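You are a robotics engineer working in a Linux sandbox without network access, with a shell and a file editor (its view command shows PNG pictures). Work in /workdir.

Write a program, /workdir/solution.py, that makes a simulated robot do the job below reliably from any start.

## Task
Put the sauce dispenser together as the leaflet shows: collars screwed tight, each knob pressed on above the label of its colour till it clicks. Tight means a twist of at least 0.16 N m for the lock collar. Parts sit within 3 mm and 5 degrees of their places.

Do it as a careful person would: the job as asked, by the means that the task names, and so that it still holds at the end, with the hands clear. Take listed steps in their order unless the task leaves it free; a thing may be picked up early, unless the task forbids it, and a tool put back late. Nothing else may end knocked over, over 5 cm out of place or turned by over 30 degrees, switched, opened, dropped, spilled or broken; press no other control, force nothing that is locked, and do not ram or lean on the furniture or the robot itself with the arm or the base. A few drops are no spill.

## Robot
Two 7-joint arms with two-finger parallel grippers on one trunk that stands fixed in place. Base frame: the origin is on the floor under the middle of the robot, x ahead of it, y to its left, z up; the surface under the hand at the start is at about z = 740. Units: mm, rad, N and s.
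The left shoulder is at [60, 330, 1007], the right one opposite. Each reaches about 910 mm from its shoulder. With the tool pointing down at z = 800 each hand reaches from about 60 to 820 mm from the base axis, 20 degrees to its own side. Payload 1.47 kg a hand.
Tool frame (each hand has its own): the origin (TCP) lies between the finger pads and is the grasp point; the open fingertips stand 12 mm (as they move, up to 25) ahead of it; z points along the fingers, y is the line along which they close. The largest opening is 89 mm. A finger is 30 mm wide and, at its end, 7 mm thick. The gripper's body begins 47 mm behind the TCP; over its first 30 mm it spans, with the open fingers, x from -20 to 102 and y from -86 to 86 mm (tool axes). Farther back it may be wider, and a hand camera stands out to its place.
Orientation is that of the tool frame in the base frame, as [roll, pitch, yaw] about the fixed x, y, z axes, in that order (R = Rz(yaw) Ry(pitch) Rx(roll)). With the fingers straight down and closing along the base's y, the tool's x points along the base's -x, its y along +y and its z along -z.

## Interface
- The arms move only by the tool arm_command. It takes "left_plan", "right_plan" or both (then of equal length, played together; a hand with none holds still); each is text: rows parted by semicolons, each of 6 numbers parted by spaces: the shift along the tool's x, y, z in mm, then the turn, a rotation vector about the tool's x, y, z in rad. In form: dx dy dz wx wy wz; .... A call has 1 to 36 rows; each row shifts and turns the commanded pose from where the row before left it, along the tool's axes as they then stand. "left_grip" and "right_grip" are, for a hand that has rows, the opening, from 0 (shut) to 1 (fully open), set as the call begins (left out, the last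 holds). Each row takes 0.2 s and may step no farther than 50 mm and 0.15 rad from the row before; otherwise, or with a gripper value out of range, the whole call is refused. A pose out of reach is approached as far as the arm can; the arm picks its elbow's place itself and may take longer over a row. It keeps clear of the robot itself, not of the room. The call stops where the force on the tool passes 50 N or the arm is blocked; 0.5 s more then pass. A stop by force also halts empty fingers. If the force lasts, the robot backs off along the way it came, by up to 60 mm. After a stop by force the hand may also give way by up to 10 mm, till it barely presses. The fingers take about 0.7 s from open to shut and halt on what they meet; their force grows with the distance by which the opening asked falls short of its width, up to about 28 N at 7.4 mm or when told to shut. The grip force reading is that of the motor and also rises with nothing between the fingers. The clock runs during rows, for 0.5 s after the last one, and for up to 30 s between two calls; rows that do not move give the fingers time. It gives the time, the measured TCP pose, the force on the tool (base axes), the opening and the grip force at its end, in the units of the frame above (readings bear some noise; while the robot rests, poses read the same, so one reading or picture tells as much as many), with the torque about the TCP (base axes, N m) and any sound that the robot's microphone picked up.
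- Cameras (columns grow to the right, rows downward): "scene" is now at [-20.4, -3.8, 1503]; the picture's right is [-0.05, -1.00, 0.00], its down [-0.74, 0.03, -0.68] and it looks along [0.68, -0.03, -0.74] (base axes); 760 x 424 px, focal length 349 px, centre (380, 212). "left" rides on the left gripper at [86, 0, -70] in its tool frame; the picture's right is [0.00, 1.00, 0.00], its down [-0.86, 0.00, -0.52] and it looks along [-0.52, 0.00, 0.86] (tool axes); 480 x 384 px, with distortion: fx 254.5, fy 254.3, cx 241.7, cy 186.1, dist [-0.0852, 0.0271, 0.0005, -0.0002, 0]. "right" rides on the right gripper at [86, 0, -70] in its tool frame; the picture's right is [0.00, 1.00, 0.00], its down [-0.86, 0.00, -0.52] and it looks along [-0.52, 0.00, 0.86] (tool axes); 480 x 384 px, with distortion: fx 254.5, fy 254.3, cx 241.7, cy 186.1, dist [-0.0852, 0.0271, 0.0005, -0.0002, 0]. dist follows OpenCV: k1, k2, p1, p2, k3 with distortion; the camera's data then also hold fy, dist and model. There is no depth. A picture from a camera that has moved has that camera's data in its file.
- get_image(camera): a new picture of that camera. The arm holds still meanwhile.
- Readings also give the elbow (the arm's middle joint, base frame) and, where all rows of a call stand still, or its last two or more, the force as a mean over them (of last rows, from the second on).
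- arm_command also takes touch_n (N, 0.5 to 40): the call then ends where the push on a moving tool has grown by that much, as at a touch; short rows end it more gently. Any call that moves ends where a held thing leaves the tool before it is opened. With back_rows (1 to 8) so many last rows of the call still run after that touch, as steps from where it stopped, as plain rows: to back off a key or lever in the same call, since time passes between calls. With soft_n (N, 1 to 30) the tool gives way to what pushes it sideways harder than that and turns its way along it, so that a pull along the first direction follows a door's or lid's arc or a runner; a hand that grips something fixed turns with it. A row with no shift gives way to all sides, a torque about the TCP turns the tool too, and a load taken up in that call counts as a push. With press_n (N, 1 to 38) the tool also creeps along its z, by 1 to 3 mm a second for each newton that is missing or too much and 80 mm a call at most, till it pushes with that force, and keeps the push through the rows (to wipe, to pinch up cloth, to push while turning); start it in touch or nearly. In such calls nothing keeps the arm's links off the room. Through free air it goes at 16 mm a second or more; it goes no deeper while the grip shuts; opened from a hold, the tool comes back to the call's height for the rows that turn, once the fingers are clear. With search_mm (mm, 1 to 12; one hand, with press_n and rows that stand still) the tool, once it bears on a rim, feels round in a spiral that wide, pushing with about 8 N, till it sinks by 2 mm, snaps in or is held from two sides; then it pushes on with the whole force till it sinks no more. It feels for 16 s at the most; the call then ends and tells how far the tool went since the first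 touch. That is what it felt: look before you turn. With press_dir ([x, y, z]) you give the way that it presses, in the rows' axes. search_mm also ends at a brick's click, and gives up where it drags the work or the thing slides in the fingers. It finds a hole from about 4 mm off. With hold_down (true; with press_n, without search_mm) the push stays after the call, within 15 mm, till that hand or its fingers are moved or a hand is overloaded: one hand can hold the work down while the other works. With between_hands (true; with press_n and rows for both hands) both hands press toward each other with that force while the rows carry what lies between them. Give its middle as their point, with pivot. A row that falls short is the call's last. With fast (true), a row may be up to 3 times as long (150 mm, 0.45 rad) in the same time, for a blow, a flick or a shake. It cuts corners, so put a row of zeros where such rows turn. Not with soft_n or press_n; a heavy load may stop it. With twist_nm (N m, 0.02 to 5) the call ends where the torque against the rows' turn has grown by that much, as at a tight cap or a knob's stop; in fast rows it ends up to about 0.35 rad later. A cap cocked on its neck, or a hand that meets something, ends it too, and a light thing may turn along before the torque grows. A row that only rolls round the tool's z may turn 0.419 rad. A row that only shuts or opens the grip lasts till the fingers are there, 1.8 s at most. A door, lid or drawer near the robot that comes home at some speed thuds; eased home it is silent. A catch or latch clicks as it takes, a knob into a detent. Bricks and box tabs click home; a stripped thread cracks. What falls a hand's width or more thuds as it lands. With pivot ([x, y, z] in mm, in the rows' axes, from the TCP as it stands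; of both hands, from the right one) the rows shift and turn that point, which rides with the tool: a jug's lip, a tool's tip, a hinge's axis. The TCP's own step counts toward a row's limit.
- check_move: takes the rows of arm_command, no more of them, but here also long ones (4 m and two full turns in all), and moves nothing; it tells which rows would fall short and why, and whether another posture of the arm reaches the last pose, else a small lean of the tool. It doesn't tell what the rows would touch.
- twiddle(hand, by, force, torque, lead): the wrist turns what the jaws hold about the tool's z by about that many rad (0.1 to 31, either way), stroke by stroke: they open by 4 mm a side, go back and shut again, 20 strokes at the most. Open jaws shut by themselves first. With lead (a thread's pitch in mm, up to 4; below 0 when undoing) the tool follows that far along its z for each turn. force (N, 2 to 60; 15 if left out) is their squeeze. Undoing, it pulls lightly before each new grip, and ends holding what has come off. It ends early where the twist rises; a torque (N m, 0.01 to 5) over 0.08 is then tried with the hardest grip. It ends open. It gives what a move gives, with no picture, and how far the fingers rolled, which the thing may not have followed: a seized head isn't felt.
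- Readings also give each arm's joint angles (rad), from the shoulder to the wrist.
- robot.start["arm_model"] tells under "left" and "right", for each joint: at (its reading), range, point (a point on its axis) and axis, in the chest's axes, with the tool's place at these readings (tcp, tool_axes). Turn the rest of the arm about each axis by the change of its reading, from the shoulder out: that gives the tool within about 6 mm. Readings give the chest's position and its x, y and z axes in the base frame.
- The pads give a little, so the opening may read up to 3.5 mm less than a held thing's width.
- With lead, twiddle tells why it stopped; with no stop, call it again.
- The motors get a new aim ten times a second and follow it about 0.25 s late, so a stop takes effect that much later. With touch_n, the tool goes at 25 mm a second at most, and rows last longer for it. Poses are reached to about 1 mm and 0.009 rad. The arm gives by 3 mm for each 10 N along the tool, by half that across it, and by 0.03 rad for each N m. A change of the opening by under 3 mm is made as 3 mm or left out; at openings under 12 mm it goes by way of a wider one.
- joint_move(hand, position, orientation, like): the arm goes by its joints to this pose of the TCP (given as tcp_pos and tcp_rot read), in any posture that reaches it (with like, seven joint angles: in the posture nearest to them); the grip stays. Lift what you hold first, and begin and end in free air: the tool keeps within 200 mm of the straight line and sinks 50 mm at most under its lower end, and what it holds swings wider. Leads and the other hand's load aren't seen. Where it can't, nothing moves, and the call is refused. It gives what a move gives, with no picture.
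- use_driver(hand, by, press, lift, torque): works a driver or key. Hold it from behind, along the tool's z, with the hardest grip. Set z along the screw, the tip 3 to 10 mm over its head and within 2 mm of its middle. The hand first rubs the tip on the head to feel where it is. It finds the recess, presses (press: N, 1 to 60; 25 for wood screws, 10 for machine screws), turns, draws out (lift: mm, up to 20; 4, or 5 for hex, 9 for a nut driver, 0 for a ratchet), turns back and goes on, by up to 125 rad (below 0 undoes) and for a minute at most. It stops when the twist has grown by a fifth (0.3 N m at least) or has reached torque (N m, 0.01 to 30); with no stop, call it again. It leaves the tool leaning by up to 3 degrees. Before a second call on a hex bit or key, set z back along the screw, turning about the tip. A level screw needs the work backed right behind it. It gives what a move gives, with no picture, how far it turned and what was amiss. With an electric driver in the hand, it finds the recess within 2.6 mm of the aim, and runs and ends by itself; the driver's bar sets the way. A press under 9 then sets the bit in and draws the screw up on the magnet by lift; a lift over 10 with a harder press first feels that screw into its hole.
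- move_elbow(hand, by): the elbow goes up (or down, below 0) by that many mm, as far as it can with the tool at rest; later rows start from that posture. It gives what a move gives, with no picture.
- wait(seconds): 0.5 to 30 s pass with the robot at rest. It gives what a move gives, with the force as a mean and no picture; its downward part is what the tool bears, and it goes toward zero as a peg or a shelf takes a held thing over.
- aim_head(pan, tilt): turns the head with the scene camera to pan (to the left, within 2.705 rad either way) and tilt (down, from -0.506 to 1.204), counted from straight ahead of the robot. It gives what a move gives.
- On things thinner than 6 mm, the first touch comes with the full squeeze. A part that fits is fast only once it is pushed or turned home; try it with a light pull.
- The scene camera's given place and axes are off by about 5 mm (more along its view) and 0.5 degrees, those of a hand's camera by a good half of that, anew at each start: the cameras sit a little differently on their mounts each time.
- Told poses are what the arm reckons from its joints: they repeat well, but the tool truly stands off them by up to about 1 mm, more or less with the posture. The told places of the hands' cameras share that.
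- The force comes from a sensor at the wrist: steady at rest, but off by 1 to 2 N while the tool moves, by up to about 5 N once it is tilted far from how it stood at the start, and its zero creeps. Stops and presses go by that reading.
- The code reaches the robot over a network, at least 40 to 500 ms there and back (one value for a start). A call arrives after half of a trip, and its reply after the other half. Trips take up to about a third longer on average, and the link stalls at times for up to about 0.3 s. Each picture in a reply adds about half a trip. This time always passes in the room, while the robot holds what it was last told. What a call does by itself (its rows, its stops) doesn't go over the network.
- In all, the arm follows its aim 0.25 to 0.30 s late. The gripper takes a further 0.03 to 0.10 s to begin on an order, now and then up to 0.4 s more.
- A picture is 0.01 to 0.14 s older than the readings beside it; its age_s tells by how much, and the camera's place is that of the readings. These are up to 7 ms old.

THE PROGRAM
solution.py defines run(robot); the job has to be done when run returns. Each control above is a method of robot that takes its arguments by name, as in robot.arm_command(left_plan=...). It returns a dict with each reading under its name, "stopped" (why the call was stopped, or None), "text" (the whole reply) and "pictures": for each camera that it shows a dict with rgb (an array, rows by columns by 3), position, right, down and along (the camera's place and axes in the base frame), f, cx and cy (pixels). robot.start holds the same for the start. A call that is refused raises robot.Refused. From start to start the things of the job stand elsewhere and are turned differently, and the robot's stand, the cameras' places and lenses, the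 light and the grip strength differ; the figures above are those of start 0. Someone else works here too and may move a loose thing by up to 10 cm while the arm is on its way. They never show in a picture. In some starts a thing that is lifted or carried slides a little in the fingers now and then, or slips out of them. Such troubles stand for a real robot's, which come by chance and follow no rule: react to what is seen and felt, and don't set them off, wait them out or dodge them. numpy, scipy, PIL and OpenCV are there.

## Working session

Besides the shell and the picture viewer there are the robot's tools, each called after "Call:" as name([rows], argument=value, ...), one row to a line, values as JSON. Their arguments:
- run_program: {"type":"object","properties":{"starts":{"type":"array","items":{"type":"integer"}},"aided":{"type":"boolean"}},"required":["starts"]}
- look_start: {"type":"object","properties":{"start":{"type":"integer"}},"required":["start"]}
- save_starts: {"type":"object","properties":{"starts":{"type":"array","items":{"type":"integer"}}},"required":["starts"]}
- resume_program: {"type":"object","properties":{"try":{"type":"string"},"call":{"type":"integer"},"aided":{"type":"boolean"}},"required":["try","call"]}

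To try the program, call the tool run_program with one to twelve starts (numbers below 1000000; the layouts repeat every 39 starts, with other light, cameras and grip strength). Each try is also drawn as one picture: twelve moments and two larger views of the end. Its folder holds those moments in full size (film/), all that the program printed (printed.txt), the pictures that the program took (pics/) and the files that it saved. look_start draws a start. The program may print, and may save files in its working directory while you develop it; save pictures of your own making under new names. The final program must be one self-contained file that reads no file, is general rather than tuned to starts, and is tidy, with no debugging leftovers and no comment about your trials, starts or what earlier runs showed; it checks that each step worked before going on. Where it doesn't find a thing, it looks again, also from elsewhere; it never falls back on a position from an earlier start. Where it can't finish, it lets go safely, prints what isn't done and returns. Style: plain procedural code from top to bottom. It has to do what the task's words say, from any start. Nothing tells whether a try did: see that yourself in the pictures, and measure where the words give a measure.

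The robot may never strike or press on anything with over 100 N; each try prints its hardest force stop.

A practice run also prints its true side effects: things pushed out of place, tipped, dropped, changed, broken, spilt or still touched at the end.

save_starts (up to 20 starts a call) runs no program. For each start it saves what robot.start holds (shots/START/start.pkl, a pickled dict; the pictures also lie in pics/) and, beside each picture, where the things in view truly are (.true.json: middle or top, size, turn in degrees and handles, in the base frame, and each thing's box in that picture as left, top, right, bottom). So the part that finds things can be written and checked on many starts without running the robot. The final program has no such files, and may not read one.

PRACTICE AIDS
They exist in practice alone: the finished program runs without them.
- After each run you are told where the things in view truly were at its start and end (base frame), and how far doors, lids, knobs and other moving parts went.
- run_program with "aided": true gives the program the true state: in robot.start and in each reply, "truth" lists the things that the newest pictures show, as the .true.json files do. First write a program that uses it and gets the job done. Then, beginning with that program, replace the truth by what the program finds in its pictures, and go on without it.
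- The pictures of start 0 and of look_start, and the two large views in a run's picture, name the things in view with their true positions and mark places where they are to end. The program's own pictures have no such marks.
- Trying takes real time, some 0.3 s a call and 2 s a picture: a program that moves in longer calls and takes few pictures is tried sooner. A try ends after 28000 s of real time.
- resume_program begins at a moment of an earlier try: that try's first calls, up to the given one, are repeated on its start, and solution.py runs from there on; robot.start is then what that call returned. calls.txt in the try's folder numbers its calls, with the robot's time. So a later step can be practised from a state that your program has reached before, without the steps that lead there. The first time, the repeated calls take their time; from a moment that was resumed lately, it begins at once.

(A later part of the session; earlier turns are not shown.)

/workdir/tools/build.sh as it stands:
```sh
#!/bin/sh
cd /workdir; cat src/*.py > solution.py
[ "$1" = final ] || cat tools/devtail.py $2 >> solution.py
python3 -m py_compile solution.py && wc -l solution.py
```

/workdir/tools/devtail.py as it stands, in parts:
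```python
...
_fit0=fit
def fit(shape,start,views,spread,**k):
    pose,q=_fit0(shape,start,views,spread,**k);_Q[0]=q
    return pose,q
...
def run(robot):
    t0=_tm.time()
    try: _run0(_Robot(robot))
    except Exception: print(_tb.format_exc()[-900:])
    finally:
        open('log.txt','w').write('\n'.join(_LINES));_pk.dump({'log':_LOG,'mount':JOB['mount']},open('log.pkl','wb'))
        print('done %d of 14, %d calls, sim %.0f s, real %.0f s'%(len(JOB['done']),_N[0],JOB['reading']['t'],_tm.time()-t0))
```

Call:
run_program(starts=[0,17,24,7,1,4,11,13,15,16,18,20], aided=true)

```text
start 0: the program ran to its end; ended at 29 s after 20 calls; force stops 0; side effects: none; picture: runs/021_start0/film.png
truly, at the start (base frame, mm): sauce dispenser middle [669.0, -13.0, 784.0], turned 175.0 degrees; spout lid middle [761.0, 268.0, 777.0], turned -90.0 degrees; pump barrel middle [810.0, 155.0, 799.0], turned -90.0 degrees; valve ball middle [572.0, 223.0, 748.0], turned -10.0 degrees; pump spring middle [623.0, 100.0, 760.0], turned -37.0 degrees; pump plunger middle [575.0, 103.0, 787.0], turned 162.0 degrees; spout lid middle [761.0, -328.0, 777.0], turned -90.0 degrees; pump barrel middle [810.0, -215.0, 799.0], turned -90.0 degrees; valve ball middle [595.0, -274.0, 752.0], turned -73.0 degrees; pump spring middle [626.0, -201.0, 764.0], turned 153.0 degrees; pump plunger middle [735.0, -215.0, 791.0], turned -90.0 degrees; lock collar middle [660.0, 240.0, 752.0], turned -90.0 degrees; red pump knob middle [566.0, 379.0, 751.0], turned -132.0 degrees; lock collar middle [660.0, -300.0, 752.0], turned -90.0 degrees; yellow pump knob middle [601.0, -349.0, 755.0], turned 151.0 degrees; second pump tray middle [720.0, -285.0, 753.0], turned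 -90.0 degrees
truly, at the end (base frame, mm): sauce dispenser middle [669.0, -13.0, 784.0], turned 175.0 degrees; spout lid middle [761.0, 268.0, 777.0], turned -90.0 degrees; pump barrel middle [810.0, 155.0, 799.0], turned -90.0 degrees; valve ball middle [572.0, 223.0, 748.0], turned -10.0 degrees; pump spring middle [623.0, 100.0, 760.0], turned -37.0 degrees; pump plunger middle [575.0, 103.0, 787.0], turned 162.0 degrees; spout lid middle [761.0, -328.0, 777.0], turned -90.0 degrees; pump barrel middle [810.0, -215.0, 799.0], turned -90.0 degrees; valve ball middle [595.0, -274.0, 752.0], turned -73.0 degrees; pump spring middle [626.0, -201.0, 764.0], turned 153.0 degrees; pump plunger middle [735.0, -215.0, 791.0], turned -90.0 degrees; lock collar middle [660.0, 240.0, 752.0], turned -90.0 degrees; red pump knob middle [566.0, 379.0, 751.0], turned -132.0 degrees; lock collar middle [660.0, -300.0, 752.0], turned -90.0 degrees; yellow pump knob middle [601.0, -349.0, 755.0], turned 151.0 degrees; first pump tray middle [720.0, 225.0, 753.0], turned -90.0 degrees
^^^^^^^^^^^^^^^^^^^^^
  File "solution.py", line 655, in refined
    pose, quality = max((fit_resting(kind, frame(middle, turn) @ frame(-middle) @ start, near, 4) for turn in turns),
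                    ~~~^^^^^^^^^^^^^^^^^^^^^^^^^^^^^^^^^^^^^^^^^^^^^^^^^^^^^^^^^^^^^^^^^^^^^^^^^^^^^^^^^^^^^^^^^^^^^^
                        key=lambda match: match[1])
                        ^^^^^^^^^^^^^^^^^^^^^^^^^^^
  File "solution.py", line 655, in <genexpr>
    pose, quality = max((fit_resting(kind, frame(middle, turn) @ frame(-middle) @ start, near, 4) for turn in turns),
                         ~~~~~~~~~~~^^^^^^^^^^^^^^^^^^^^^^^^^^^^^^^^^^^^^^^^^^^^^^^^^^^^^^^^^^^^^
  File "solution.py", line 645, in fit_resting
    return fit(shape, pose, views, [2, 2, 4 if askew else 0.4, tilt, tilt, turn], span, pivot=frame(middle_of(kind, pose)))
TypeError: fit() takes 4 positional arguments but 5 were given

done 0 of 14, 20 calls, sim 28 s, real 76 s

start 17: the program ran to its end; ended at 32 s after 20 calls; force stops 0; side effects: none; picture: runs/021_start17/film.png
truly, at the start (base frame, mm): sauce dispenser middle [629.0, -53.0, 784.0], turned 165.0 degrees; spout lid middle [661.0, 218.0, 777.0], turned -90.0 degrees; pump barrel middle [710.0, 105.0, 799.0], turned -90.0 degrees; valve ball middle [426.0, 238.0, 748.0], turned -90.0 degrees; pump spring middle [560.0, 86.0, 764.0], turned -157.0 degrees; pump plunger middle [635.0, 105.0, 791.0], turned -90.0 degrees; spout lid middle [661.0, -378.0, 777.0], turned -90.0 degrees; pump barrel middle [710.0, -265.0, 799.0], turned -90.0 degrees; valve ball middle [517.0, -335.0, 752.0], turned -91.0 degrees; pump spring middle [594.0, -268.0, 764.0], turned -15.0 degrees; pump plunger middle [635.0, -265.0, 791.0], turned -90.0 degrees; lock collar middle [527.0, 184.0, 752.0], turned -153.0 degrees; red pump knob middle [530.0, 250.0, 755.0], turned -90.0 degrees; lock collar middle [560.0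, -350.0, 752.0], turned -90.0 degrees; yellow pump knob middle [450.0, -361.0, 751.0], turned 109.0 degrees; second pump tray middle [620.0, -335.0, 753.0], turned -90.0 degrees
truly, at the end (base frame, mm): sauce dispenser middle [629.0, -53.0, 784.0], turned 165.0 degrees; spout lid middle [661.0, 218.0, 777.0], turned -90.0 degrees; pump barrel middle [710.0, 105.0, 799.0], turned -90.0 degrees; valve ball middle [426.0, 238.0, 748.0], turned -90.0 degrees; pump spring middle [560.0, 86.0, 764.0], turned -157.0 degrees; pump plunger middle [635.0, 105.0, 791.0], turned -90.0 degrees; spout lid middle [661.0, -378.0, 777.0], turned -90.0 degrees; pump barrel middle [710.0, -265.0, 799.0], turned -90.0 degrees; valve ball middle [517.0, -335.0, 752.0], turned -91.0 degrees; pump spring middle [594.0, -268.0, 764.0], turned -15.0 degrees; pump plunger middle [635.0, -265.0, 791.0], turned -90.0 degrees; lock collar middle [527.0, 184.0, 752.0], turned -153.0 degrees; red pump knob middle [530.0, 250.0, 755.0], turned -90.0 degrees; lock collar middle [560.0, -350.0, 752.0], turned -90.0 degrees; yellow pump knob middle [450.0, -361.0, 751.0], turned 109.0 degrees; first pump tray middle [620.0, 175.0, 753.0], turned -90.0 degrees
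^^^^^^^^^^^^^^^^^^^^^
  File "solution.py", line 655, in refined
    pose, quality = max((fit_resting(kind, frame(middle, turn) @ frame(-middle) @ start, near, 4) for turn in turns),
                    ~~~^^^^^^^^^^^^^^^^^^^^^^^^^^^^^^^^^^^^^^^^^^^^^^^^^^^^^^^^^^^^^^^^^^^^^^^^^^^^^^^^^^^^^^^^^^^^^^
                        key=lambda match: match[1])
                        ^^^^^^^^^^^^^^^^^^^^^^^^^^^
  File "solution.py", line 655, in <genexpr>
    pose, quality = max((fit_resting(kind, frame(middle, turn) @ frame(-middle) @ start, near, 4) for turn in turns),
                         ~~~~~~~~~~~^^^^^^^^^^^^^^^^^^^^^^^^^^^^^^^^^^^^^^^^^^^^^^^^^^^^^^^^^^^^^
  File "solution.py", line 645, in fit_resting
    return fit(shape, pose, views, [2, 2, 4 if askew else 0.4, tilt, tilt, turn], span, pivot=frame(middle_of(kind, pose)))
TypeError: fit() takes 4 positional arguments but 5 were given

done 0 of 14, 20 calls, sim 31 s, real 83 s

start 24: the program ran to its end; ended at 27 s after 20 calls; force stops 0; side effects: none; picture: runs/021_start24/film.png
truly, at the start (base frame, mm): sauce dispenser middle [622.0, 71.0, 784.0], turned -91.0 degrees; spout lid middle [712.0, 372.0, 777.0], turned -90.0 degrees; pump barrel middle [762.0, 259.0, 799.0], turned -90.0 degrees; valve ball middle [559.0, 332.0, 752.0], turned 165.0 degrees; pump spring middle [549.0, 235.0, 764.0], turned 139.0 degrees; pump plunger middle [663.0, 238.0, 791.0], turned 148.0 degrees; spout lid middle [711.0, -228.0, 777.0], turned -90.0 degrees; pump barrel middle [760.0, -115.0, 799.0], turned -90.0 degrees; valve ball middle [547.0, -180.0, 752.0], turned -163.0 degrees; pump spring middle [640.0, -117.0, 764.0], turned 127.0 degrees; pump plunger middle [556.0, -105.0,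 791.0], turned -123.0 degrees; lock collar middle [478.0, 385.0, 748.0], turned 162.0 degrees; red pump knob middle [594.0, 506.0, 751.0], turned -104.0 degrees; lock collar middle [574.0, -269.0, 752.0], turned 86.0 degrees; yellow pump knob middle [493.0, -277.0, 751.0], turned 99.0 degrees; second pump tray middle [670.0, -185.0, 753.0], turned -90.0 degrees
truly, at the end (base frame, mm): sauce dispenser middle [622.0, 71.0, 784.0], turned -91.0 degrees; spout lid middle [712.0, 372.0, 777.0], turned -90.0 degrees; pump barrel middle [762.0, 259.0, 799.0], turned -90.0 degrees; valve ball middle [559.0, 332.0, 752.0], turned 165.0 degrees; pump spring middle [549.0, 235.0, 764.0], turned 139.0 degrees; pump plunger middle [663.0, 238.0, 791.0], turned 148.0 degrees; spout lid middle [711.0, -228.0, 777.0], turned -90.0 degrees; pump barrel middle [760.0, -115.0, 799.0], turned -90.0 degrees; valve ball middle [547.0, -180.0, 752.0], turned -163.0 degrees; pump spring middle [640.0, -117.0, 764.0], turned 127.0 degrees; pump plunger middle [556.0, -105.0, 791.0], turned -123.0 degrees; lock collar middle [478.0, 385.0, 748.0], turned 162.0 degrees; red pump knob middle [594.0, 506.0, 751.0], turned -104.0 degrees; lock collar middle [574.0, -269.0, 752.0], turned 86.0 degrees; yellow pump knob middle [493.0, -277.0, 751.0], turned 99.0 degrees; second pump tray middle [670.0, -185.0, 753.0], turned -90.0 degrees
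^^^^^^^^^^^^^^^^^^^^^
  File "solution.py", line 655, in refined
    pose, quality = max((fit_resting(kind, frame(middle, turn) @ frame(-middle) @ start, near, 4) for turn in turns),
                    ~~~^^^^^^^^^^^^^^^^^^^^^^^^^^^^^^^^^^^^^^^^^^^^^^^^^^^^^^^^^^^^^^^^^^^^^^^^^^^^^^^^^^^^^^^^^^^^^^
                        key=lambda match: match[1])
                        ^^^^^^^^^^^^^^^^^^^^^^^^^^^
  File "solution.py", line 655, in <genexpr>
    pose, quality = max((fit_resting(kind, frame(middle, turn) @ frame(-middle) @ start, near, 4) for turn in turns),
                         ~~~~~~~~~~~^^^^^^^^^^^^^^^^^^^^^^^^^^^^^^^^^^^^^^^^^^^^^^^^^^^^^^^^^^^^^
  File "solution.py", line 645, in fit_resting
    return fit(shape, pose, views, [2, 2, 4 if askew else 0.4, tilt, tilt, turn], span, pivot=frame(middle_of(kind, pose)))
TypeError: fit() takes 4 positional arguments but 5 were given

done 0 of 14, 20 calls, sim 27 s, real 68 s

start 7: the program ran to its end; ended at 35 s after 20 calls; force stops 0; side effects: none; picture: runs/021_start7/film.png
truly, at the start (base frame, mm): sauce dispenser middle [562.0, -29.0, 784.0], turned 145.0 degrees; spout lid middle [661.0, 268.0, 777.0], turned -90.0 degrees; pump barrel middle [710.0, 155.0, 799.0], turned -90.0 degrees; valve ball middle [470.0, 354.0, 748.0], turned 92.0 degrees; pump spring middle [576.0, 163.0, 764.0], turned 106.0 degrees; pump plunger middle [635.0, 155.0, 791.0], turned -90.0 degrees; spout lid middle [661.0, -328.0, 777.0], turned -90.0 degrees; pump barrel middle [710.0, -215.0, 799.0], turned -90.0 degrees; valve ball middle [462.0, -340.0, 748.0], turned 111.0 degrees; pump spring middle [565.0, -210.0, 764.0], turned -90.0 degrees; pump plunger middle [500.0, -191.0, 791.0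], turned -75.0 degrees; lock collar middle [534.0, 376.0, 748.0], turned -1.0 degrees; red pump knob middle [399.0, 367.0, 751.0], turned 129.0 degrees; lock collar middle [516.0, -257.0, 752.0], turned 5.0 degrees; yellow pump knob middle [530.0, -360.0, 755.0], turned -90.0 degrees
truly, at the end (base frame, mm): sauce dispenser middle [562.0, -29.0, 784.0], turned 145.0 degrees; spout lid middle [661.0, 268.0, 777.0], turned -90.0 degrees; pump barrel middle [710.0, 155.0, 799.0], turned -90.0 degrees; valve ball middle [470.0, 354.0, 748.0], turned 92.0 degrees; pump spring middle [576.0, 163.0, 764.0], turned 106.0 degrees; pump plunger middle [635.0, 155.0, 791.0], turned -90.0 degrees; spout lid middle [661.0, -328.0, 777.0], turned -90.0 degrees; pump barrel middle [710.0, -215.0, 799.0], turned -90.0 degrees; valve ball middle [462.0, -340.0, 748.0], turned 111.0 degrees; pump spring middle [565.0, -210.0, 764.0], turned -90.0 degrees; pump plunger middle [500.0, -191.0, 791.0], turned -75.0 degrees; lock collar middle [534.0, 376.0, 748.0], turned -1.0 degrees; red pump knob middle [399.0, 367.0, 751.0], turned 129.0 degrees; lock collar middle [516.0, -257.0, 752.0], turned 5.0 degrees; yellow pump knob middle [530.0, -360.0, 755.0], turned -90.0 degrees; first pump tray middle [620.0, 225.0, 753.0], turned -90.0 degrees
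^^^^^^^^^^^^^^^^^^^^^
  File "solution.py", line 655, in refined
    pose, quality = max((fit_resting(kind, frame(middle, turn) @ frame(-middle) @ start, near, 4) for turn in turns),
                    ~~~^^^^^^^^^^^^^^^^^^^^^^^^^^^^^^^^^^^^^^^^^^^^^^^^^^^^^^^^^^^^^^^^^^^^^^^^^^^^^^^^^^^^^^^^^^^^^^
                        key=lambda match: match[1])
                        ^^^^^^^^^^^^^^^^^^^^^^^^^^^
  File "solution.py", line 655, in <genexpr>
    pose, quality = max((fit_resting(kind, frame(middle, turn) @ frame(-middle) @ start, near, 4) for turn in turns),
                         ~~~~~~~~~~~^^^^^^^^^^^^^^^^^^^^^^^^^^^^^^^^^^^^^^^^^^^^^^^^^^^^^^^^^^^^^
  File "solution.py", line 645, in fit_resting
    return fit(shape, pose, views, [2, 2, 4 if askew else 0.4, tilt, tilt, turn], span, pivot=frame(middle_of(kind, pose)))
TypeError: fit() takes 4 positional arguments but 5 were given

done 0 of 14, 20 calls, sim 34 s, real 96 s

start 1: the program ran to its end; ended at 28 s after 20 calls; force stops 0; side effects: none; picture: runs/021_start1/film.png
truly, at the start (base frame, mm): sauce dispenser middle [532.0, -30.0, 784.0], turned -142.0 degrees; spout lid middle [667.0, 270.0, 777.0], turned -91.0 degrees; pump barrel middle [714.0, 156.0, 799.0], turned -91.0 degrees; valve ball middle [559.0, 282.0, 752.0], turned -112.0 degrees; pump spring middle [591.0, 153.0, 764.0], turned 138.0 degrees; pump plunger middle [639.0, 158.0, 791.0], turned -91.0 degrees; spout lid middle [661.0, -328.0, 777.0], turned -90.0 degrees; pump barrel middle [710.0, -215.0, 799.0], turned -90.0 degrees; valve ball middle [443.0, -264.0, 748.0], turned -43.0 degrees; pump spring middle [581.0, -194.0, 764.0], turned -68.0 degrees; pump plunger middle [635.0, -215.0,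 791.0], turned -90.0 degrees; lock collar middle [452.0, 396.0, 748.0], turned -123.0 degrees; red pump knob middle [398.0, 266.0, 751.0], turned 177.0 degrees; lock collar middle [439.0, -370.0, 748.0], turned 92.0 degrees; yellow pump knob middle [541.0, -278.0, 755.0], turned 176.0 degrees; second pump tray middle [620.0, -285.0, 753.0], turned -90.0 degrees
truly, at the end (base frame, mm): sauce dispenser middle [532.0, -30.0, 784.0], turned -142.0 degrees; spout lid middle [667.0, 270.0, 777.0], turned -91.0 degrees; pump barrel middle [714.0, 156.0, 799.0], turned -91.0 degrees; valve ball middle [559.0, 282.0, 752.0], turned -112.0 degrees; pump spring middle [591.0, 153.0, 764.0], turned 138.0 degrees; pump plunger middle [639.0, 158.0, 791.0], turned -91.0 degrees; spout lid middle [661.0, -328.0, 777.0], turned -90.0 degrees; pump barrel middle [710.0, -215.0, 799.0], turned -90.0 degrees; valve ball middle [443.0, -264.0, 748.0], turned -43.0 degrees; pump spring middle [581.0, -194.0, 764.0], turned -68.0 degrees; pump plunger middle [635.0, -215.0, 791.0], turned -90.0 degrees; lock collar middle [452.0, 396.0, 748.0], turned -123.0 degrees; red pump knob middle [398.0, 266.0, 751.0], turned 177.0 degrees; lock collar middle [439.0, -370.0, 748.0], turned 92.0 degrees; yellow pump knob middle [541.0, -278.0, 755.0], turned 176.0 degrees; first pump tray middle [625.0, 228.0, 753.0], turned -91.0 degrees
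^^^^^^^^^^^^^^^^^^^^^
  File "solution.py", line 655, in refined
    pose, quality = max((fit_resting(kind, frame(middle, turn) @ frame(-middle) @ start, near, 4) for turn in turns),
                    ~~~^^^^^^^^^^^^^^^^^^^^^^^^^^^^^^^^^^^^^^^^^^^^^^^^^^^^^^^^^^^^^^^^^^^^^^^^^^^^^^^^^^^^^^^^^^^^^^
                        key=lambda match: match[1])
                        ^^^^^^^^^^^^^^^^^^^^^^^^^^^
  File "solution.py", line 655, in <genexpr>
    pose, quality = max((fit_resting(kind, frame(middle, turn) @ frame(-middle) @ start, near, 4) for turn in turns),
                         ~~~~~~~~~~~^^^^^^^^^^^^^^^^^^^^^^^^^^^^^^^^^^^^^^^^^^^^^^^^^^^^^^^^^^^^^
  File "solution.py", line 645, in fit_resting
    return fit(shape, pose, views, [2, 2, 4 if askew else 0.4, tilt, tilt, turn], span, pivot=frame(middle_of(kind, pose)))
TypeError: fit() takes 4 positional arguments but 5 were given

done 0 of 14, 20 calls, sim 28 s, real 64 s

start 4: the program ran to its end; ended at 33 s after 20 calls; force stops 0; side effects: none; picture: runs/021_start4/film.png
truly, at the start (base frame, mm): sauce dispenser middle [612.0, 16.0, 784.0], turned -93.0 degrees; spout lid middle [717.0, 318.0, 777.0], turned -92.0 degrees; pump barrel middle [762.0, 203.0, 799.0], turned -92.0 degrees; valve ball middle [590.0, 301.0, 752.0], turned 120.0 degrees; pump spring middle [570.0, 206.0, 764.0], turned 78.0 degrees; pump plunger middle [654.0, 203.0, 791.0], turned -28.0 degrees; spout lid middle [711.0, -278.0, 777.0], turned -90.0 degrees; pump barrel middle [760.0, -165.0, 799.0], turned -90.0 degrees; valve ball middle [514.0, -279.0, 748.0], turned 92.0 degrees; pump spring middle [567.0, -184.0, 764.0], turned -150.0 degrees; pump plunger middle [660.0, -149.0, 791.0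], turned -146.0 degrees; lock collar middle [512.0, 253.0, 748.0], turned 47.0 degrees; red pump knob middle [455.0, 357.0, 751.0], turned -107.0 degrees; lock collar middle [496.0, -214.0, 748.0], turned -110.0 degrees; yellow pump knob middle [572.0, -253.0, 755.0], turned -167.0 degrees; first pump tray middle [675.0, 276.0, 753.0], turned -92.0 degrees
truly, at the end (base frame, mm): sauce dispenser middle [612.0, 16.0, 784.0], turned -93.0 degrees; spout lid middle [717.0, 318.0, 777.0], turned -92.0 degrees; pump barrel middle [762.0, 203.0, 799.0], turned -92.0 degrees; valve ball middle [590.0, 301.0, 752.0], turned 120.0 degrees; pump spring middle [570.0, 206.0, 764.0], turned 78.0 degrees; pump plunger middle [654.0, 203.0, 791.0], turned -28.0 degrees; spout lid middle [711.0, -278.0, 777.0], turned -90.0 degrees; pump barrel middle [760.0, -165.0, 799.0], turned -90.0 degrees; valve ball middle [514.0, -279.0, 748.0], turned 92.0 degrees; pump spring middle [567.0, -184.0, 764.0], turned -150.0 degrees; pump plunger middle [660.0, -149.0, 791.0], turned -146.0 degrees; lock collar middle [512.0, 253.0, 748.0], turned 47.0 degrees; red pump knob middle [455.0, 357.0, 751.0], turned -107.0 degrees; lock collar middle [496.0, -214.0, 748.0], turned -110.0 degrees; yellow pump knob middle [572.0, -253.0, 755.0], turned -167.0 degrees; second pump tray middle [670.0, -235.0, 753.0], turned -90.0 degrees
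^^^^^^^^^^^^^^^^^^^^^
  File "solution.py", line 655, in refined
    pose, quality = max((fit_resting(kind, frame(middle, turn) @ frame(-middle) @ start, near, 4) for turn in turns),
                    ~~~^^^^^^^^^^^^^^^^^^^^^^^^^^^^^^^^^^^^^^^^^^^^^^^^^^^^^^^^^^^^^^^^^^^^^^^^^^^^^^^^^^^^^^^^^^^^^^
                        key=lambda match: match[1])
                        ^^^^^^^^^^^^^^^^^^^^^^^^^^^
  File "solution.py", line 655, in <genexpr>
    pose, quality = max((fit_resting(kind, frame(middle, turn) @ frame(-middle) @ start, near, 4) for turn in turns),
                         ~~~~~~~~~~~^^^^^^^^^^^^^^^^^^^^^^^^^^^^^^^^^^^^^^^^^^^^^^^^^^^^^^^^^^^^^
  File "solution.py", line 645, in fit_resting
    return fit(shape, pose, views, [2, 2, 4 if askew else 0.4, tilt, tilt, turn], span, pivot=frame(middle_of(kind, pose)))
TypeError: fit() takes 4 positional arguments but 5 were given

done 0 of 14, 20 calls, sim 32 s, real 87 s

start 11: the program ran to its end; ended at 34 s after 20 calls; force stops 0; side effects: none; picture: runs/021_start11/film.png
truly, at the start (base frame, mm): sauce dispenser middle [635.0, -30.0, 784.0], turned -90.0 degrees; spout lid middle [711.0, 268.0, 777.0], turned -90.0 degrees; pump barrel middle [623.0, 135.0, 799.0], turned -134.0 degrees; valve ball middle [497.0, 319.0, 748.0], turned 2.0 degrees; pump spring middle [554.0, 148.0, 764.0], turned 140.0 degrees; pump plunger middle [685.0, 155.0, 791.0], turned -90.0 degrees; spout lid middle [711.0, -328.0, 777.0], turned -90.0 degrees; pump barrel middle [642.0, -195.0, 799.0], turned 153.0 degrees; valve ball middle [505.0, -325.0, 748.0], turned -104.0 degrees; pump spring middle [547.0, -207.0, 764.0], turned 110.0 degrees; pump plunger middle [707.0, -239.0,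 791.0], turned -57.0 degrees; lock collar middle [502.0, 264.0, 748.0], turned 107.0 degrees; red pump knob middle [547.0, 361.0, 751.0], turned -42.0 degrees; lock collar middle [488.0, -375.0, 748.0], turned 156.0 degrees; yellow pump knob middle [490.0, -279.0, 751.0], turned 71.0 degrees; second pump tray middle [670.0, -285.0, 753.0], turned -90.0 degrees
truly, at the end (base frame, mm): sauce dispenser middle [635.0, -30.0, 784.0], turned -90.0 degrees; spout lid middle [711.0, 268.0, 777.0], turned -90.0 degrees; pump barrel middle [623.0, 135.0, 799.0], turned -134.0 degrees; valve ball middle [497.0, 319.0, 748.0], turned 2.0 degrees; pump spring middle [554.0, 148.0, 764.0], turned 140.0 degrees; pump plunger middle [685.0, 155.0, 791.0], turned -90.0 degrees; spout lid middle [711.0, -328.0, 777.0], turned -90.0 degrees; pump barrel middle [642.0, -195.0, 799.0], turned 153.0 degrees; valve ball middle [505.0, -325.0, 748.0], turned -104.0 degrees; pump spring middle [547.0, -207.0, 764.0], turned 110.0 degrees; pump plunger middle [707.0, -239.0, 791.0], turned -57.0 degrees; lock collar middle [502.0, 264.0, 748.0], turned 107.0 degrees; red pump knob middle [547.0, 361.0, 751.0], turned -42.0 degrees; lock collar middle [488.0, -375.0, 748.0], turned 156.0 degrees; yellow pump knob middle [490.0, -279.0, 751.0], turned 71.0 degrees; first pump tray middle [670.0, 225.0, 753.0], turned -90.0 degrees
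^^^^^^^^^^^^^^^^^^^^^
  File "solution.py", line 655, in refined
    pose, quality = max((fit_resting(kind, frame(middle, turn) @ frame(-middle) @ start, near, 4) for turn in turns),
                    ~~~^^^^^^^^^^^^^^^^^^^^^^^^^^^^^^^^^^^^^^^^^^^^^^^^^^^^^^^^^^^^^^^^^^^^^^^^^^^^^^^^^^^^^^^^^^^^^^
                        key=lambda match: match[1])
                        ^^^^^^^^^^^^^^^^^^^^^^^^^^^
  File "solution.py", line 655, in <genexpr>
    pose, quality = max((fit_resting(kind, frame(middle, turn) @ frame(-middle) @ start, near, 4) for turn in turns),
                         ~~~~~~~~~~~^^^^^^^^^^^^^^^^^^^^^^^^^^^^^^^^^^^^^^^^^^^^^^^^^^^^^^^^^^^^^
  File "solution.py", line 645, in fit_resting
    return fit(shape, pose, views, [2, 2, 4 if askew else 0.4, tilt, tilt, turn], span, pivot=frame(middle_of(kind, pose)))
TypeError: fit() takes 4 positional arguments but 5 were given

done 0 of 14, 20 calls, sim 33 s, real 79 s

start 13: the program ran to its end; ended at 27 s after 20 calls; force stops 0; side effects: none; picture: runs/021_start13/film.png
truly, at the start (base frame, mm): sauce dispenser middle [568.0, -86.0, 784.0], turned -31.0 degrees; spout lid middle [711.0, 218.0, 777.0], turned -90.0 degrees; pump barrel middle [760.0, 105.0, 799.0], turned -90.0 degrees; valve ball middle [573.0, 243.0, 752.0], turned 110.0 degrees; pump spring middle [615.0, 100.0, 764.0], turned -90.0 degrees; pump plunger middle [685.0, 105.0, 791.0], turned -90.0 degrees; spout lid middle [711.0, -378.0, 777.0], turned -90.0 degrees; pump barrel middle [760.0, -265.0, 799.0], turned -90.0 degrees; valve ball middle [572.0, -405.0, 752.0], turned 46.0 degrees; pump spring middle [550.0, -249.0, 764.0], turned -76.0 degrees; pump plunger middle [685.0, -265.0, 791.0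], turned -90.0 degrees; lock collar middle [610.0, 190.0, 752.0], turned -90.0 degrees; red pump knob middle [576.0, 337.0, 751.0], turned -171.0 degrees; lock collar middle [610.0, -350.0, 752.0], turned -90.0 degrees; yellow pump knob middle [512.0, -342.0, 751.0], turned -39.0 degrees; first pump tray middle [670.0, 175.0, 753.0], turned -90.0 degrees
truly, at the end (base frame, mm): sauce dispenser middle [568.0, -86.0, 784.0], turned -31.0 degrees; spout lid middle [711.0, 218.0, 777.0], turned -90.0 degrees; pump barrel middle [760.0, 105.0, 799.0], turned -90.0 degrees; valve ball middle [573.0, 243.0, 752.0], turned 110.0 degrees; pump spring middle [615.0, 100.0, 764.0], turned -90.0 degrees; pump plunger middle [685.0, 105.0, 791.0], turned -90.0 degrees; spout lid middle [711.0, -378.0, 777.0], turned -90.0 degrees; pump barrel middle [760.0, -265.0, 799.0], turned -90.0 degrees; valve ball middle [572.0, -405.0, 752.0], turned 46.0 degrees; pump spring middle [550.0, -249.0, 764.0], turned -76.0 degrees; pump plunger middle [685.0, -265.0, 791.0], turned -90.0 degrees; lock collar middle [610.0, 190.0, 752.0], turned -90.0 degrees; red pump knob middle [576.0, 337.0, 751.0], turned -171.0 degrees; lock collar middle [610.0, -350.0, 752.0], turned -90.0 degrees; yellow pump knob middle [512.0, -342.0, 751.0], turned -39.0 degrees; first pump tray middle [670.0, 175.0, 753.0], turned -90.0 degrees
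^^^^^^^^^^^^^^^^^^^^^
  File "solution.py", line 655, in refined
    pose, quality = max((fit_resting(kind, frame(middle, turn) @ frame(-middle) @ start, near, 4) for turn in turns),
                    ~~~^^^^^^^^^^^^^^^^^^^^^^^^^^^^^^^^^^^^^^^^^^^^^^^^^^^^^^^^^^^^^^^^^^^^^^^^^^^^^^^^^^^^^^^^^^^^^^
                        key=lambda match: match[1])
                        ^^^^^^^^^^^^^^^^^^^^^^^^^^^
  File "solution.py", line 655, in <genexpr>
    pose, quality = max((fit_resting(kind, frame(middle, turn) @ frame(-middle) @ start, near, 4) for turn in turns),
                         ~~~~~~~~~~~^^^^^^^^^^^^^^^^^^^^^^^^^^^^^^^^^^^^^^^^^^^^^^^^^^^^^^^^^^^^^
  File "solution.py", line 645, in fit_resting
    return fit(shape, pose, views, [2, 2, 4 if askew else 0.4, tilt, tilt, turn], span, pivot=frame(middle_of(kind, pose)))
TypeError: fit() takes 4 positional arguments but 5 were given

done 0 of 14, 20 calls, sim 27 s, real 72 s

start 15: the program ran to its end; ended at 25 s after 20 calls; force stops 0; side effects: none; picture: runs/021_start15/film.png
truly, at the start (base frame, mm): sauce dispenser middle [582.0, -64.0, 784.0], turned 12.0 degrees; spout lid middle [711.0, 218.0, 777.0], turned -90.0 degrees; pump barrel middle [566.0, 93.0, 799.0], turned 100.0 degrees; valve ball middle [453.0, 236.0, 748.0], turned 124.0 degrees; pump spring middle [700.0, 131.0, 764.0], turned -30.0 degrees; pump plunger middle [658.0, 132.0, 791.0], turned 178.0 degrees; spout lid middle [711.0, -378.0, 777.0], turned -90.0 degrees; pump barrel middle [760.0, -265.0, 799.0], turned -90.0 degrees; valve ball middle [588.0, -346.0, 752.0], turned -30.0 degrees; pump spring middle [580.0, -253.0, 764.0], turned 134.0 degrees; pump plunger middle [650.0, -251.0, 791.0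], turned 47.0 degrees; lock collar middle [565.0, 341.0, 748.0], turned -108.0 degrees; red pump knob middle [553.0, 244.0, 755.0], turned 144.0 degrees; lock collar middle [491.0, -309.0, 748.0], turned -63.0 degrees; yellow pump knob middle [498.0, -387.0, 751.0], turned -45.0 degrees; second pump tray middle [670.0, -335.0, 753.0], turned -90.0 degrees
truly, at the end (base frame, mm): sauce dispenser middle [582.0, -64.0, 784.0], turned 12.0 degrees; spout lid middle [711.0, 218.0, 777.0], turned -90.0 degrees; pump barrel middle [566.0, 93.0, 799.0], turned 100.0 degrees; valve ball middle [453.0, 236.0, 748.0], turned 124.0 degrees; pump spring middle [700.0, 131.0, 764.0], turned -30.0 degrees; pump plunger middle [658.0, 132.0, 791.0], turned 178.0 degrees; spout lid middle [711.0, -378.0, 777.0], turned -90.0 degrees; pump barrel middle [760.0, -265.0, 799.0], turned -90.0 degrees; valve ball middle [588.0, -346.0, 752.0], turned -30.0 degrees; pump spring middle [580.0, -253.0, 764.0], turned 134.0 degrees; pump plunger middle [650.0, -251.0, 791.0], turned 47.0 degrees; lock collar middle [565.0, 341.0, 748.0], turned -108.0 degrees; red pump knob middle [553.0, 244.0, 755.0], turned 144.0 degrees; lock collar middle [491.0, -309.0, 748.0], turned -63.0 degrees; yellow pump knob middle [498.0, -387.0, 751.0], turned -45.0 degrees; first pump tray middle [670.0, 175.0, 753.0], turned -90.0 degrees
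^^^^^^^^^^^^^^^^^^^^^
  File "solution.py", line 655, in refined
    pose, quality = max((fit_resting(kind, frame(middle, turn) @ frame(-middle) @ start, near, 4) for turn in turns),
                    ~~~^^^^^^^^^^^^^^^^^^^^^^^^^^^^^^^^^^^^^^^^^^^^^^^^^^^^^^^^^^^^^^^^^^^^^^^^^^^^^^^^^^^^^^^^^^^^^^
                        key=lambda match: match[1])
                        ^^^^^^^^^^^^^^^^^^^^^^^^^^^
  File "solution.py", line 655, in <genexpr>
    pose, quality = max((fit_resting(kind, frame(middle, turn) @ frame(-middle) @ start, near, 4) for turn in turns),
                         ~~~~~~~~~~~^^^^^^^^^^^^^^^^^^^^^^^^^^^^^^^^^^^^^^^^^^^^^^^^^^^^^^^^^^^^^
  File "solution.py", line 645, in fit_resting
    return fit(shape, pose, views, [2, 2, 4 if askew else 0.4, tilt, tilt, turn], span, pivot=frame(middle_of(kind, pose)))
TypeError: fit() takes 4 positional arguments but 5 were given

done 0 of 14, 20 calls, sim 25 s, real 58 s

start 16: the program ran to its end; ended at 36 s after 20 calls; force stops 0; side effects: none; picture: runs/021_start16/film.png
truly, at the start (base frame, mm): sauce dispenser middle [544.0, -135.0, 784.0], turned 170.0 degrees; spout lid middle [665.0, 158.0, 777.0], turned -88.0 degrees; pump barrel middle [718.0, 47.0, 799.0], turned -88.0 degrees; valve ball middle [526.0, 300.0, 748.0], turned -52.0 degrees; pump spring middle [574.0, 37.0, 764.0], turned -88.0 degrees; pump plunger middle [512.0, 58.0, 791.0], turned 138.0 degrees; spout lid middle [670.0, -420.0, 777.0], turned -90.0 degrees; pump barrel middle [718.0, -307.0, 799.0], turned -90.0 degrees; valve ball middle [442.0, -366.0, 748.0], turned 26.0 degrees; pump spring middle [590.0, -326.0, 764.0], turned 101.0 degrees; pump plunger middle [643.0, -307.0, 791.0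], turned -90.0 degrees; lock collar middle [566.0, 127.0, 752.0], turned -88.0 degrees; red pump knob middle [419.0, 182.0, 751.0], turned -27.0 degrees; lock collar middle [436.0, -448.0, 748.0], turned -70.0 degrees; yellow pump knob middle [512.0, -449.0, 755.0], turned 3.0 degrees; second pump tray middle [629.0, -377.0, 753.0], turned -90.0 degrees
truly, at the end (base frame, mm): sauce dispenser middle [544.0, -135.0, 784.0], turned 170.0 degrees; spout lid middle [665.0, 158.0, 777.0], turned -88.0 degrees; pump barrel middle [718.0, 47.0, 799.0], turned -88.0 degrees; valve ball middle [526.0, 300.0, 748.0], turned -52.0 degrees; pump spring middle [574.0, 37.0, 764.0], turned -88.0 degrees; pump plunger middle [512.0, 58.0, 791.0], turned 138.0 degrees; spout lid middle [670.0, -420.0, 777.0], turned -90.0 degrees; pump barrel middle [718.0, -307.0, 799.0], turned -90.0 degrees; valve ball middle [442.0, -366.0, 748.0], turned 26.0 degrees; pump spring middle [590.0, -326.0, 764.0], turned 101.0 degrees; pump plunger middle [643.0, -307.0, 791.0], turned -90.0 degrees; lock collar middle [566.0, 127.0, 752.0], turned -88.0 degrees; red pump knob middle [419.0, 182.0, 751.0], turned -27.0 degrees; lock collar middle [436.0, -448.0, 748.0], turned -70.0 degrees; yellow pump knob middle [512.0, -449.0, 755.0], turned 3.0 degrees; first pump tray middle [626.0, 114.0, 753.0], turned -88.0 degrees
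^^^^^^^^^^^^^^^^^^^^^
  File "solution.py", line 655, in refined
    pose, quality = max((fit_resting(kind, frame(middle, turn) @ frame(-middle) @ start, near, 4) for turn in turns),
                    ~~~^^^^^^^^^^^^^^^^^^^^^^^^^^^^^^^^^^^^^^^^^^^^^^^^^^^^^^^^^^^^^^^^^^^^^^^^^^^^^^^^^^^^^^^^^^^^^^
                        key=lambda match: match[1])
                        ^^^^^^^^^^^^^^^^^^^^^^^^^^^
  File "solution.py", line 655, in <genexpr>
    pose, quality = max((fit_resting(kind, frame(middle, turn) @ frame(-middle) @ start, near, 4) for turn in turns),
                         ~~~~~~~~~~~^^^^^^^^^^^^^^^^^^^^^^^^^^^^^^^^^^^^^^^^^^^^^^^^^^^^^^^^^^^^^
  File "solution.py", line 645, in fit_resting
    return fit(shape, pose, views, [2, 2, 4 if askew else 0.4, tilt, tilt, turn], span, pivot=frame(middle_of(kind, pose)))
TypeError: fit() takes 4 positional arguments but 5 were given

done 0 of 14, 20 calls, sim 34 s, real 86 s

start 18: the program ran to its end; ended at 27 s after 20 calls; force stops 0; side effects: none; picture: runs/021_start18/film.png
truly, at the start (base frame, mm): sauce dispenser middle [697.0, -127.0, 784.0], turned -94.0 degrees; spout lid middle [761.0, 168.0, 777.0], turned -90.0 degrees; pump barrel middle [612.0, 53.0, 799.0], turned -65.0 degrees; valve ball middle [519.0, 145.0, 748.0], turned -73.0 degrees; pump spring middle [760.0, 32.0, 764.0], turned 69.0 degrees; pump plunger middle [714.0, 78.0, 791.0], turned 134.0 degrees; spout lid middle [761.0, -428.0, 777.0], turned -90.0 degrees; pump barrel middle [810.0, -315.0, 799.0], turned -90.0 degrees; valve ball middle [617.0, -398.0, 752.0], turned -106.0 degrees; pump spring middle [665.0, -310.0, 764.0], turned -90.0 degrees; pump plunger middle [623.0, -306.0, 791.0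], turned 156.0 degrees; lock collar middle [625.0, 310.0, 748.0], turned -76.0 degrees; red pump knob middle [561.0, 199.0, 751.0], turned -55.0 degrees; lock collar middle [619.0, -451.0, 752.0], turned 43.0 degrees; yellow pump knob middle [536.0, -425.0, 751.0], turned 151.0 degrees; second pump tray middle [720.0, -385.0, 753.0], turned -90.0 degrees
truly, at the end (base frame, mm): sauce dispenser middle [697.0, -127.0, 784.0], turned -94.0 degrees; spout lid middle [761.0, 168.0, 777.0], turned -90.0 degrees; pump barrel middle [612.0, 53.0, 799.0], turned -65.0 degrees; valve ball middle [519.0, 145.0, 748.0], turned -73.0 degrees; pump spring middle [760.0, 32.0, 764.0], turned 69.0 degrees; pump plunger middle [714.0, 78.0, 791.0], turned 134.0 degrees; spout lid middle [761.0, -428.0, 777.0], turned -90.0 degrees; pump barrel middle [810.0, -315.0, 799.0], turned -90.0 degrees; valve ball middle [617.0, -398.0, 752.0], turned -106.0 degrees; pump spring middle [665.0, -310.0, 764.0], turned -90.0 degrees; pump plunger middle [623.0, -306.0, 791.0], turned 156.0 degrees; lock collar middle [625.0, 310.0, 748.0], turned -76.0 degrees; red pump knob middle [561.0, 199.0, 751.0], turned -55.0 degrees; lock collar middle [619.0, -451.0, 752.0], turned 43.0 degrees; yellow pump knob middle [536.0, -425.0, 751.0], turned 151.0 degrees; first pump tray middle [720.0, 125.0, 753.0], turned -90.0 degrees
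^^^^^^^^^^^^^^^^^^^^^
  File "solution.py", line 655, in refined
    pose, quality = max((fit_resting(kind, frame(middle, turn) @ frame(-middle) @ start, near, 4) for turn in turns),
                    ~~~^^^^^^^^^^^^^^^^^^^^^^^^^^^^^^^^^^^^^^^^^^^^^^^^^^^^^^^^^^^^^^^^^^^^^^^^^^^^^^^^^^^^^^^^^^^^^^
                        key=lambda match: match[1])
                        ^^^^^^^^^^^^^^^^^^^^^^^^^^^
  File "solution.py", line 655, in <genexpr>
    pose, quality = max((fit_resting(kind, frame(middle, turn) @ frame(-middle) @ start, near, 4) for turn in turns),
                         ~~~~~~~~~~~^^^^^^^^^^^^^^^^^^^^^^^^^^^^^^^^^^^^^^^^^^^^^^^^^^^^^^^^^^^^^
  File "solution.py", line 645, in fit_resting
    return fit(shape, pose, views, [2, 2, 4 if askew else 0.4, tilt, tilt, turn], span, pivot=frame(middle_of(kind, pose)))
TypeError: fit() takes 4 positional arguments but 5 were given

done 0 of 14, 20 calls, sim 27 s, real 81 s

start 20: the program ran to its end; ended at 28 s after 20 calls; force stops 0; side effects: none; picture: runs/021_start20/film.png
truly, at the start (base frame, mm): sauce dispenser middle [679.0, -81.0, 784.0], turned -91.0 degrees; spout lid middle [761.0, 218.0, 777.0], turned -90.0 degrees; pump barrel middle [810.0, 105.0, 799.0], turned -90.0 degrees; valve ball middle [610.0, 253.0, 752.0], turned -141.0 degrees; pump spring middle [611.0, 90.0, 764.0], turned -137.0 degrees; pump plunger middle [729.0, 135.0, 791.0], turned 179.0 degrees; spout lid middle [761.0, -378.0, 777.0], turned -90.0 degrees; pump barrel middle [768.0, -251.0, 799.0], turned 149.0 degrees; valve ball middle [613.0, -342.0, 752.0], turned -19.0 degrees; pump spring middle [665.0, -260.0, 764.0], turned -90.0 degrees; pump plunger middle [605.0, -261.0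, 791.0], turned 12.0 degrees; lock collar middle [537.0, 135.0, 748.0], turned -1.0 degrees; red pump knob middle [613.0, 339.0, 751.0], turned 30.0 degrees; lock collar middle [660.0, -350.0, 752.0], turned -90.0 degrees; yellow pump knob middle [558.0, -345.0, 751.0], turned 120.0 degrees; second pump tray middle [720.0, -335.0, 753.0], turned -90.0 degrees
truly, at the end (base frame, mm): sauce dispenser middle [679.0, -81.0, 784.0], turned -91.0 degrees; spout lid middle [761.0, 218.0, 777.0], turned -90.0 degrees; pump barrel middle [810.0, 105.0, 799.0], turned -90.0 degrees; valve ball middle [610.0, 253.0, 752.0], turned -141.0 degrees; pump spring middle [611.0, 90.0, 764.0], turned -137.0 degrees; pump plunger middle [729.0, 135.0, 791.0], turned 179.0 degrees; spout lid middle [761.0, -378.0, 777.0], turned -90.0 degrees; pump barrel middle [768.0, -251.0, 799.0], turned 149.0 degrees; valve ball middle [613.0, -342.0, 752.0], turned -19.0 degrees; pump spring middle [665.0, -260.0, 764.0], turned -90.0 degrees; pump plunger middle [605.0, -261.0, 791.0], turned 12.0 degrees; lock collar middle [537.0, 135.0, 748.0], turned -1.0 degrees; red pump knob middle [613.0, 339.0, 751.0], turned 30.0 degrees; lock collar middle [660.0, -350.0, 752.0], turned -90.0 degrees; yellow pump knob middle [558.0, -345.0, 751.0], turned 120.0 degrees; first pump tray middle [720.0, 175.0, 753.0], turned -90.0 degrees
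^^^^^^^^^^^^^^^^^^^^^
  File "solution.py", line 655, in refined
    pose, quality = max((fit_resting(kind, frame(middle, turn) @ frame(-middle) @ start, near, 4) for turn in turns),
                    ~~~^^^^^^^^^^^^^^^^^^^^^^^^^^^^^^^^^^^^^^^^^^^^^^^^^^^^^^^^^^^^^^^^^^^^^^^^^^^^^^^^^^^^^^^^^^^^^^
                        key=lambda match: match[1])
                        ^^^^^^^^^^^^^^^^^^^^^^^^^^^
  File "solution.py", line 655, in <genexpr>
    pose, quality = max((fit_resting(kind, frame(middle, turn) @ frame(-middle) @ start, near, 4) for turn in turns),
                         ~~~~~~~~~~~^^^^^^^^^^^^^^^^^^^^^^^^^^^^^^^^^^^^^^^^^^^^^^^^^^^^^^^^^^^^^
  File "solution.py", line 645, in fit_resting
    return fit(shape, pose, views, [2, 2, 4 if askew else 0.4, tilt, tilt, turn], span, pivot=frame(middle_of(kind, pose)))
TypeError: fit() takes 4 positional arguments but 5 were given

done 0 of 14, 20 calls, sim 28 s, real 81 s
```

```bash
cd /workdir && sed -i 's/^def fit(shape,start,views,spread,\*\*k):/def fit(*a,**k):/; s/pose,q=_fit0(shape,start,views,spread,\*\*k)/pose,q=_fit0(*a,**k)/; s/print(_tb.format_exc()\[-900:\])/_LINES.append(_tb.format_exc());print("CRASH",_tb.format_exc().splitlines()[-1])/' tools/devtail.py && tools/build.sh
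```

```text
1920 solution.py
```

Call:
run_program(starts=[7,17], aided=true)

```text
start 7: the program ran to its end; ended at 1031 s after 573 calls; force stops 0; side effects: none; picture: runs/022_start7/film.png
truly, at the start (base frame, mm): sauce dispenser middle [562.0, -29.0, 784.0], turned 145.0 degrees; spout lid middle [661.0, 268.0, 777.0], turned -90.0 degrees; pump barrel middle [710.0, 155.0, 799.0], turned -90.0 degrees; valve ball middle [470.0, 354.0, 748.0], turned 92.0 degrees; pump spring middle [576.0, 163.0, 764.0], turned 106.0 degrees; pump plunger middle [635.0, 155.0, 791.0], turned -90.0 degrees; spout lid middle [661.0, -328.0, 777.0], turned -90.0 degrees; pump barrel middle [710.0, -215.0, 799.0], turned -90.0 degrees; valve ball middle [462.0, -340.0, 748.0], turned 111.0 degrees; pump spring middle [565.0, -210.0, 764.0], turned -90.0 degrees; pump plunger middle [500.0, -191.0, 791.0], turned -75.0 degrees; lock collar middle [534.0, 376.0, 748.0], turned -1.0 degrees; red pump knob middle [399.0, 367.0, 751.0], turned 129.0 degrees; lock collar middle [516.0, -257.0, 752.0], turned 5.0 degrees; yellow pump knob middle [530.0, -360.0, 755.0], turned -90.0 degrees
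truly, at the end (base frame, mm): sauce dispenser middle [539.0, -26.0, 784.0], turned 144.0 degrees; spout lid middle [597.0, -48.0, 854.0], turned 144.0 degrees; pump barrel middle [589.0, -61.0, 812.0], turned -126.0 degrees; pump plunger middle [590.0, -61.0, 874.0], turned -114.0 degrees; spout lid middle [499.0, 21.0, 854.0], turned 143.0 degrees; pump barrel middle [491.0, 10.0, 812.0], turned -127.0 degrees; pump plunger middle [491.0, 10.0, 874.0], turned -53.0 degrees; lock collar middle [534.0, 376.0, 748.0], turned -1.0 degrees; red pump knob middle [399.0, 367.0, 751.0], turned 129.0 degrees; lock collar middle [491.0, 10.0, 864.0], turned -23.0 degrees; yellow pump knob middle [530.0, -360.0, 755.0], turned -90.0 degrees; red napkin middle [573.0, -545.0, 765.0], its own corners [[520.0, -453.0, 746.0], [520.0, -598.0, 747.0], [600.0, -637.0, 789.0], [634.0, -457.0, 746.0]], 35% lying open; teal t-shirt middle [715.0, 461.0, 788.0], its own corners (two of the hem, then the upper outer ends) [[724.0, 367.0, 748.0], [695.0, 471.0, 746.0], [846.0, 384.0, 756.0], [656.0, 391.0, 745.0]], the middle of its top edge [745.0, 572.0, 749.0], 12% lying open; cane basket middle [545.0, -528.0, 760.0], turned -90.0 degrees; laundry basket middle [737.0, 469.0, 782.0], turned -89.0 degrees; second pump tray middle [620.0, -285.0, 753.0], turned -90.0 degrees
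red pump: the barrel is not where it was
red pump: the spring is not where it was
red pump: the plunger is not where it was
red pump: the jaws did not close on the collar
red pump: the jaws did not close on the collar
red pump: there is no room to grip the collar
red pump: the jaws did not close on the collar
red pump: the jaws did not close on the collar
red pump: the jaws did not close on the collar
Stopped: the collar of the red pump could not be fitted
Not done: collar (left hand), knob (left hand), knob (right hand)
done 11 of 14, 573 calls, sim 1030 s, real 2169 s

start 17: the program ran to its end; ended at 735 s after 446 calls; force stops 0; side effects: none; picture: runs/022_start17/film.png
truly, at the start (base frame, mm): sauce dispenser middle [629.0, -53.0, 784.0], turned 165.0 degrees; spout lid middle [661.0, 218.0, 777.0], turned -90.0 degrees; pump barrel middle [710.0, 105.0, 799.0], turned -90.0 degrees; valve ball middle [426.0, 238.0, 748.0], turned -90.0 degrees; pump spring middle [560.0, 86.0, 764.0], turned -157.0 degrees; pump plunger middle [635.0, 105.0, 791.0], turned -90.0 degrees; spout lid middle [661.0, -378.0, 777.0], turned -90.0 degrees; pump barrel middle [710.0, -265.0, 799.0], turned -90.0 degrees; valve ball middle [517.0, -335.0, 752.0], turned -91.0 degrees; pump spring middle [594.0, -268.0, 764.0], turned -15.0 degrees; pump plunger middle [635.0, -265.0, 791.0], turned -90.0 degrees; lock collar middle [527.0, 184.0, 752.0], turned -153.0 degrees; red pump knob middle [530.0, 250.0, 755.0], turned -90.0 degrees; lock collar middle [560.0, -350.0, 752.0], turned -90.0 degrees; yellow pump knob middle [450.0, -361.0, 751.0], turned 109.0 degrees; second pump tray middle [620.0, -335.0, 753.0], turned -90.0 degrees
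truly, at the end (base frame, mm): sauce dispenser middle [535.0, -44.0, 784.0], turned 164.0 degrees; spout lid middle [598.0, -46.0, 854.0], turned 164.0 degrees; pump barrel middle [594.0, -59.0, 812.0], turned -106.0 degrees; pump plunger middle [595.0, -60.0, 874.0], turned -93.0 degrees; spout lid middle [482.0, -13.0, 854.0], turned 163.0 degrees; pump barrel middle [478.0, -26.0, 812.0], turned -106.0 degrees; pump plunger middle [478.0, -26.0, 874.0], turned -61.0 degrees; lock collar middle [594.0, -59.0, 864.0], turned 114.0 degrees; red pump knob middle [595.0, -60.0, 924.0], turned -30.0 degrees; lock collar middle [478.0, -26.0, 864.0], turned -84.0 degrees; yellow pump knob middle [478.0, -26.0, 924.0], turned 153.0 degrees; teal t-shirt middle [708.0, 409.0, 788.0], its own corners (two of the hem, then the upper outer ends) [[716.0, 315.0, 748.0], [689.0, 419.0, 746.0], [837.0, 328.0, 756.0], [648.0, 340.0, 745.0]], the middle of its top edge [740.0, 519.0, 749.0], 12% lying open; red napkin middle [573.0, -595.0, 765.0], its own corners [[520.0, -503.0, 746.0], [520.0, -648.0, 747.0], [600.0, -687.0, 789.0], [634.0, -507.0, 746.0]], 35% lying open; cane basket middle [545.0, -578.0, 760.0], turned -90.0 degrees; laundry basket middle [730.0, 417.0, 782.0], turned -90.0 degrees; second pump tray middle [620.0, -335.0, 753.0], turned -90.0 degrees
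The dispenser is assembled.
done 14 of 14, 446 calls, sim 735 s, real 1705 s
```

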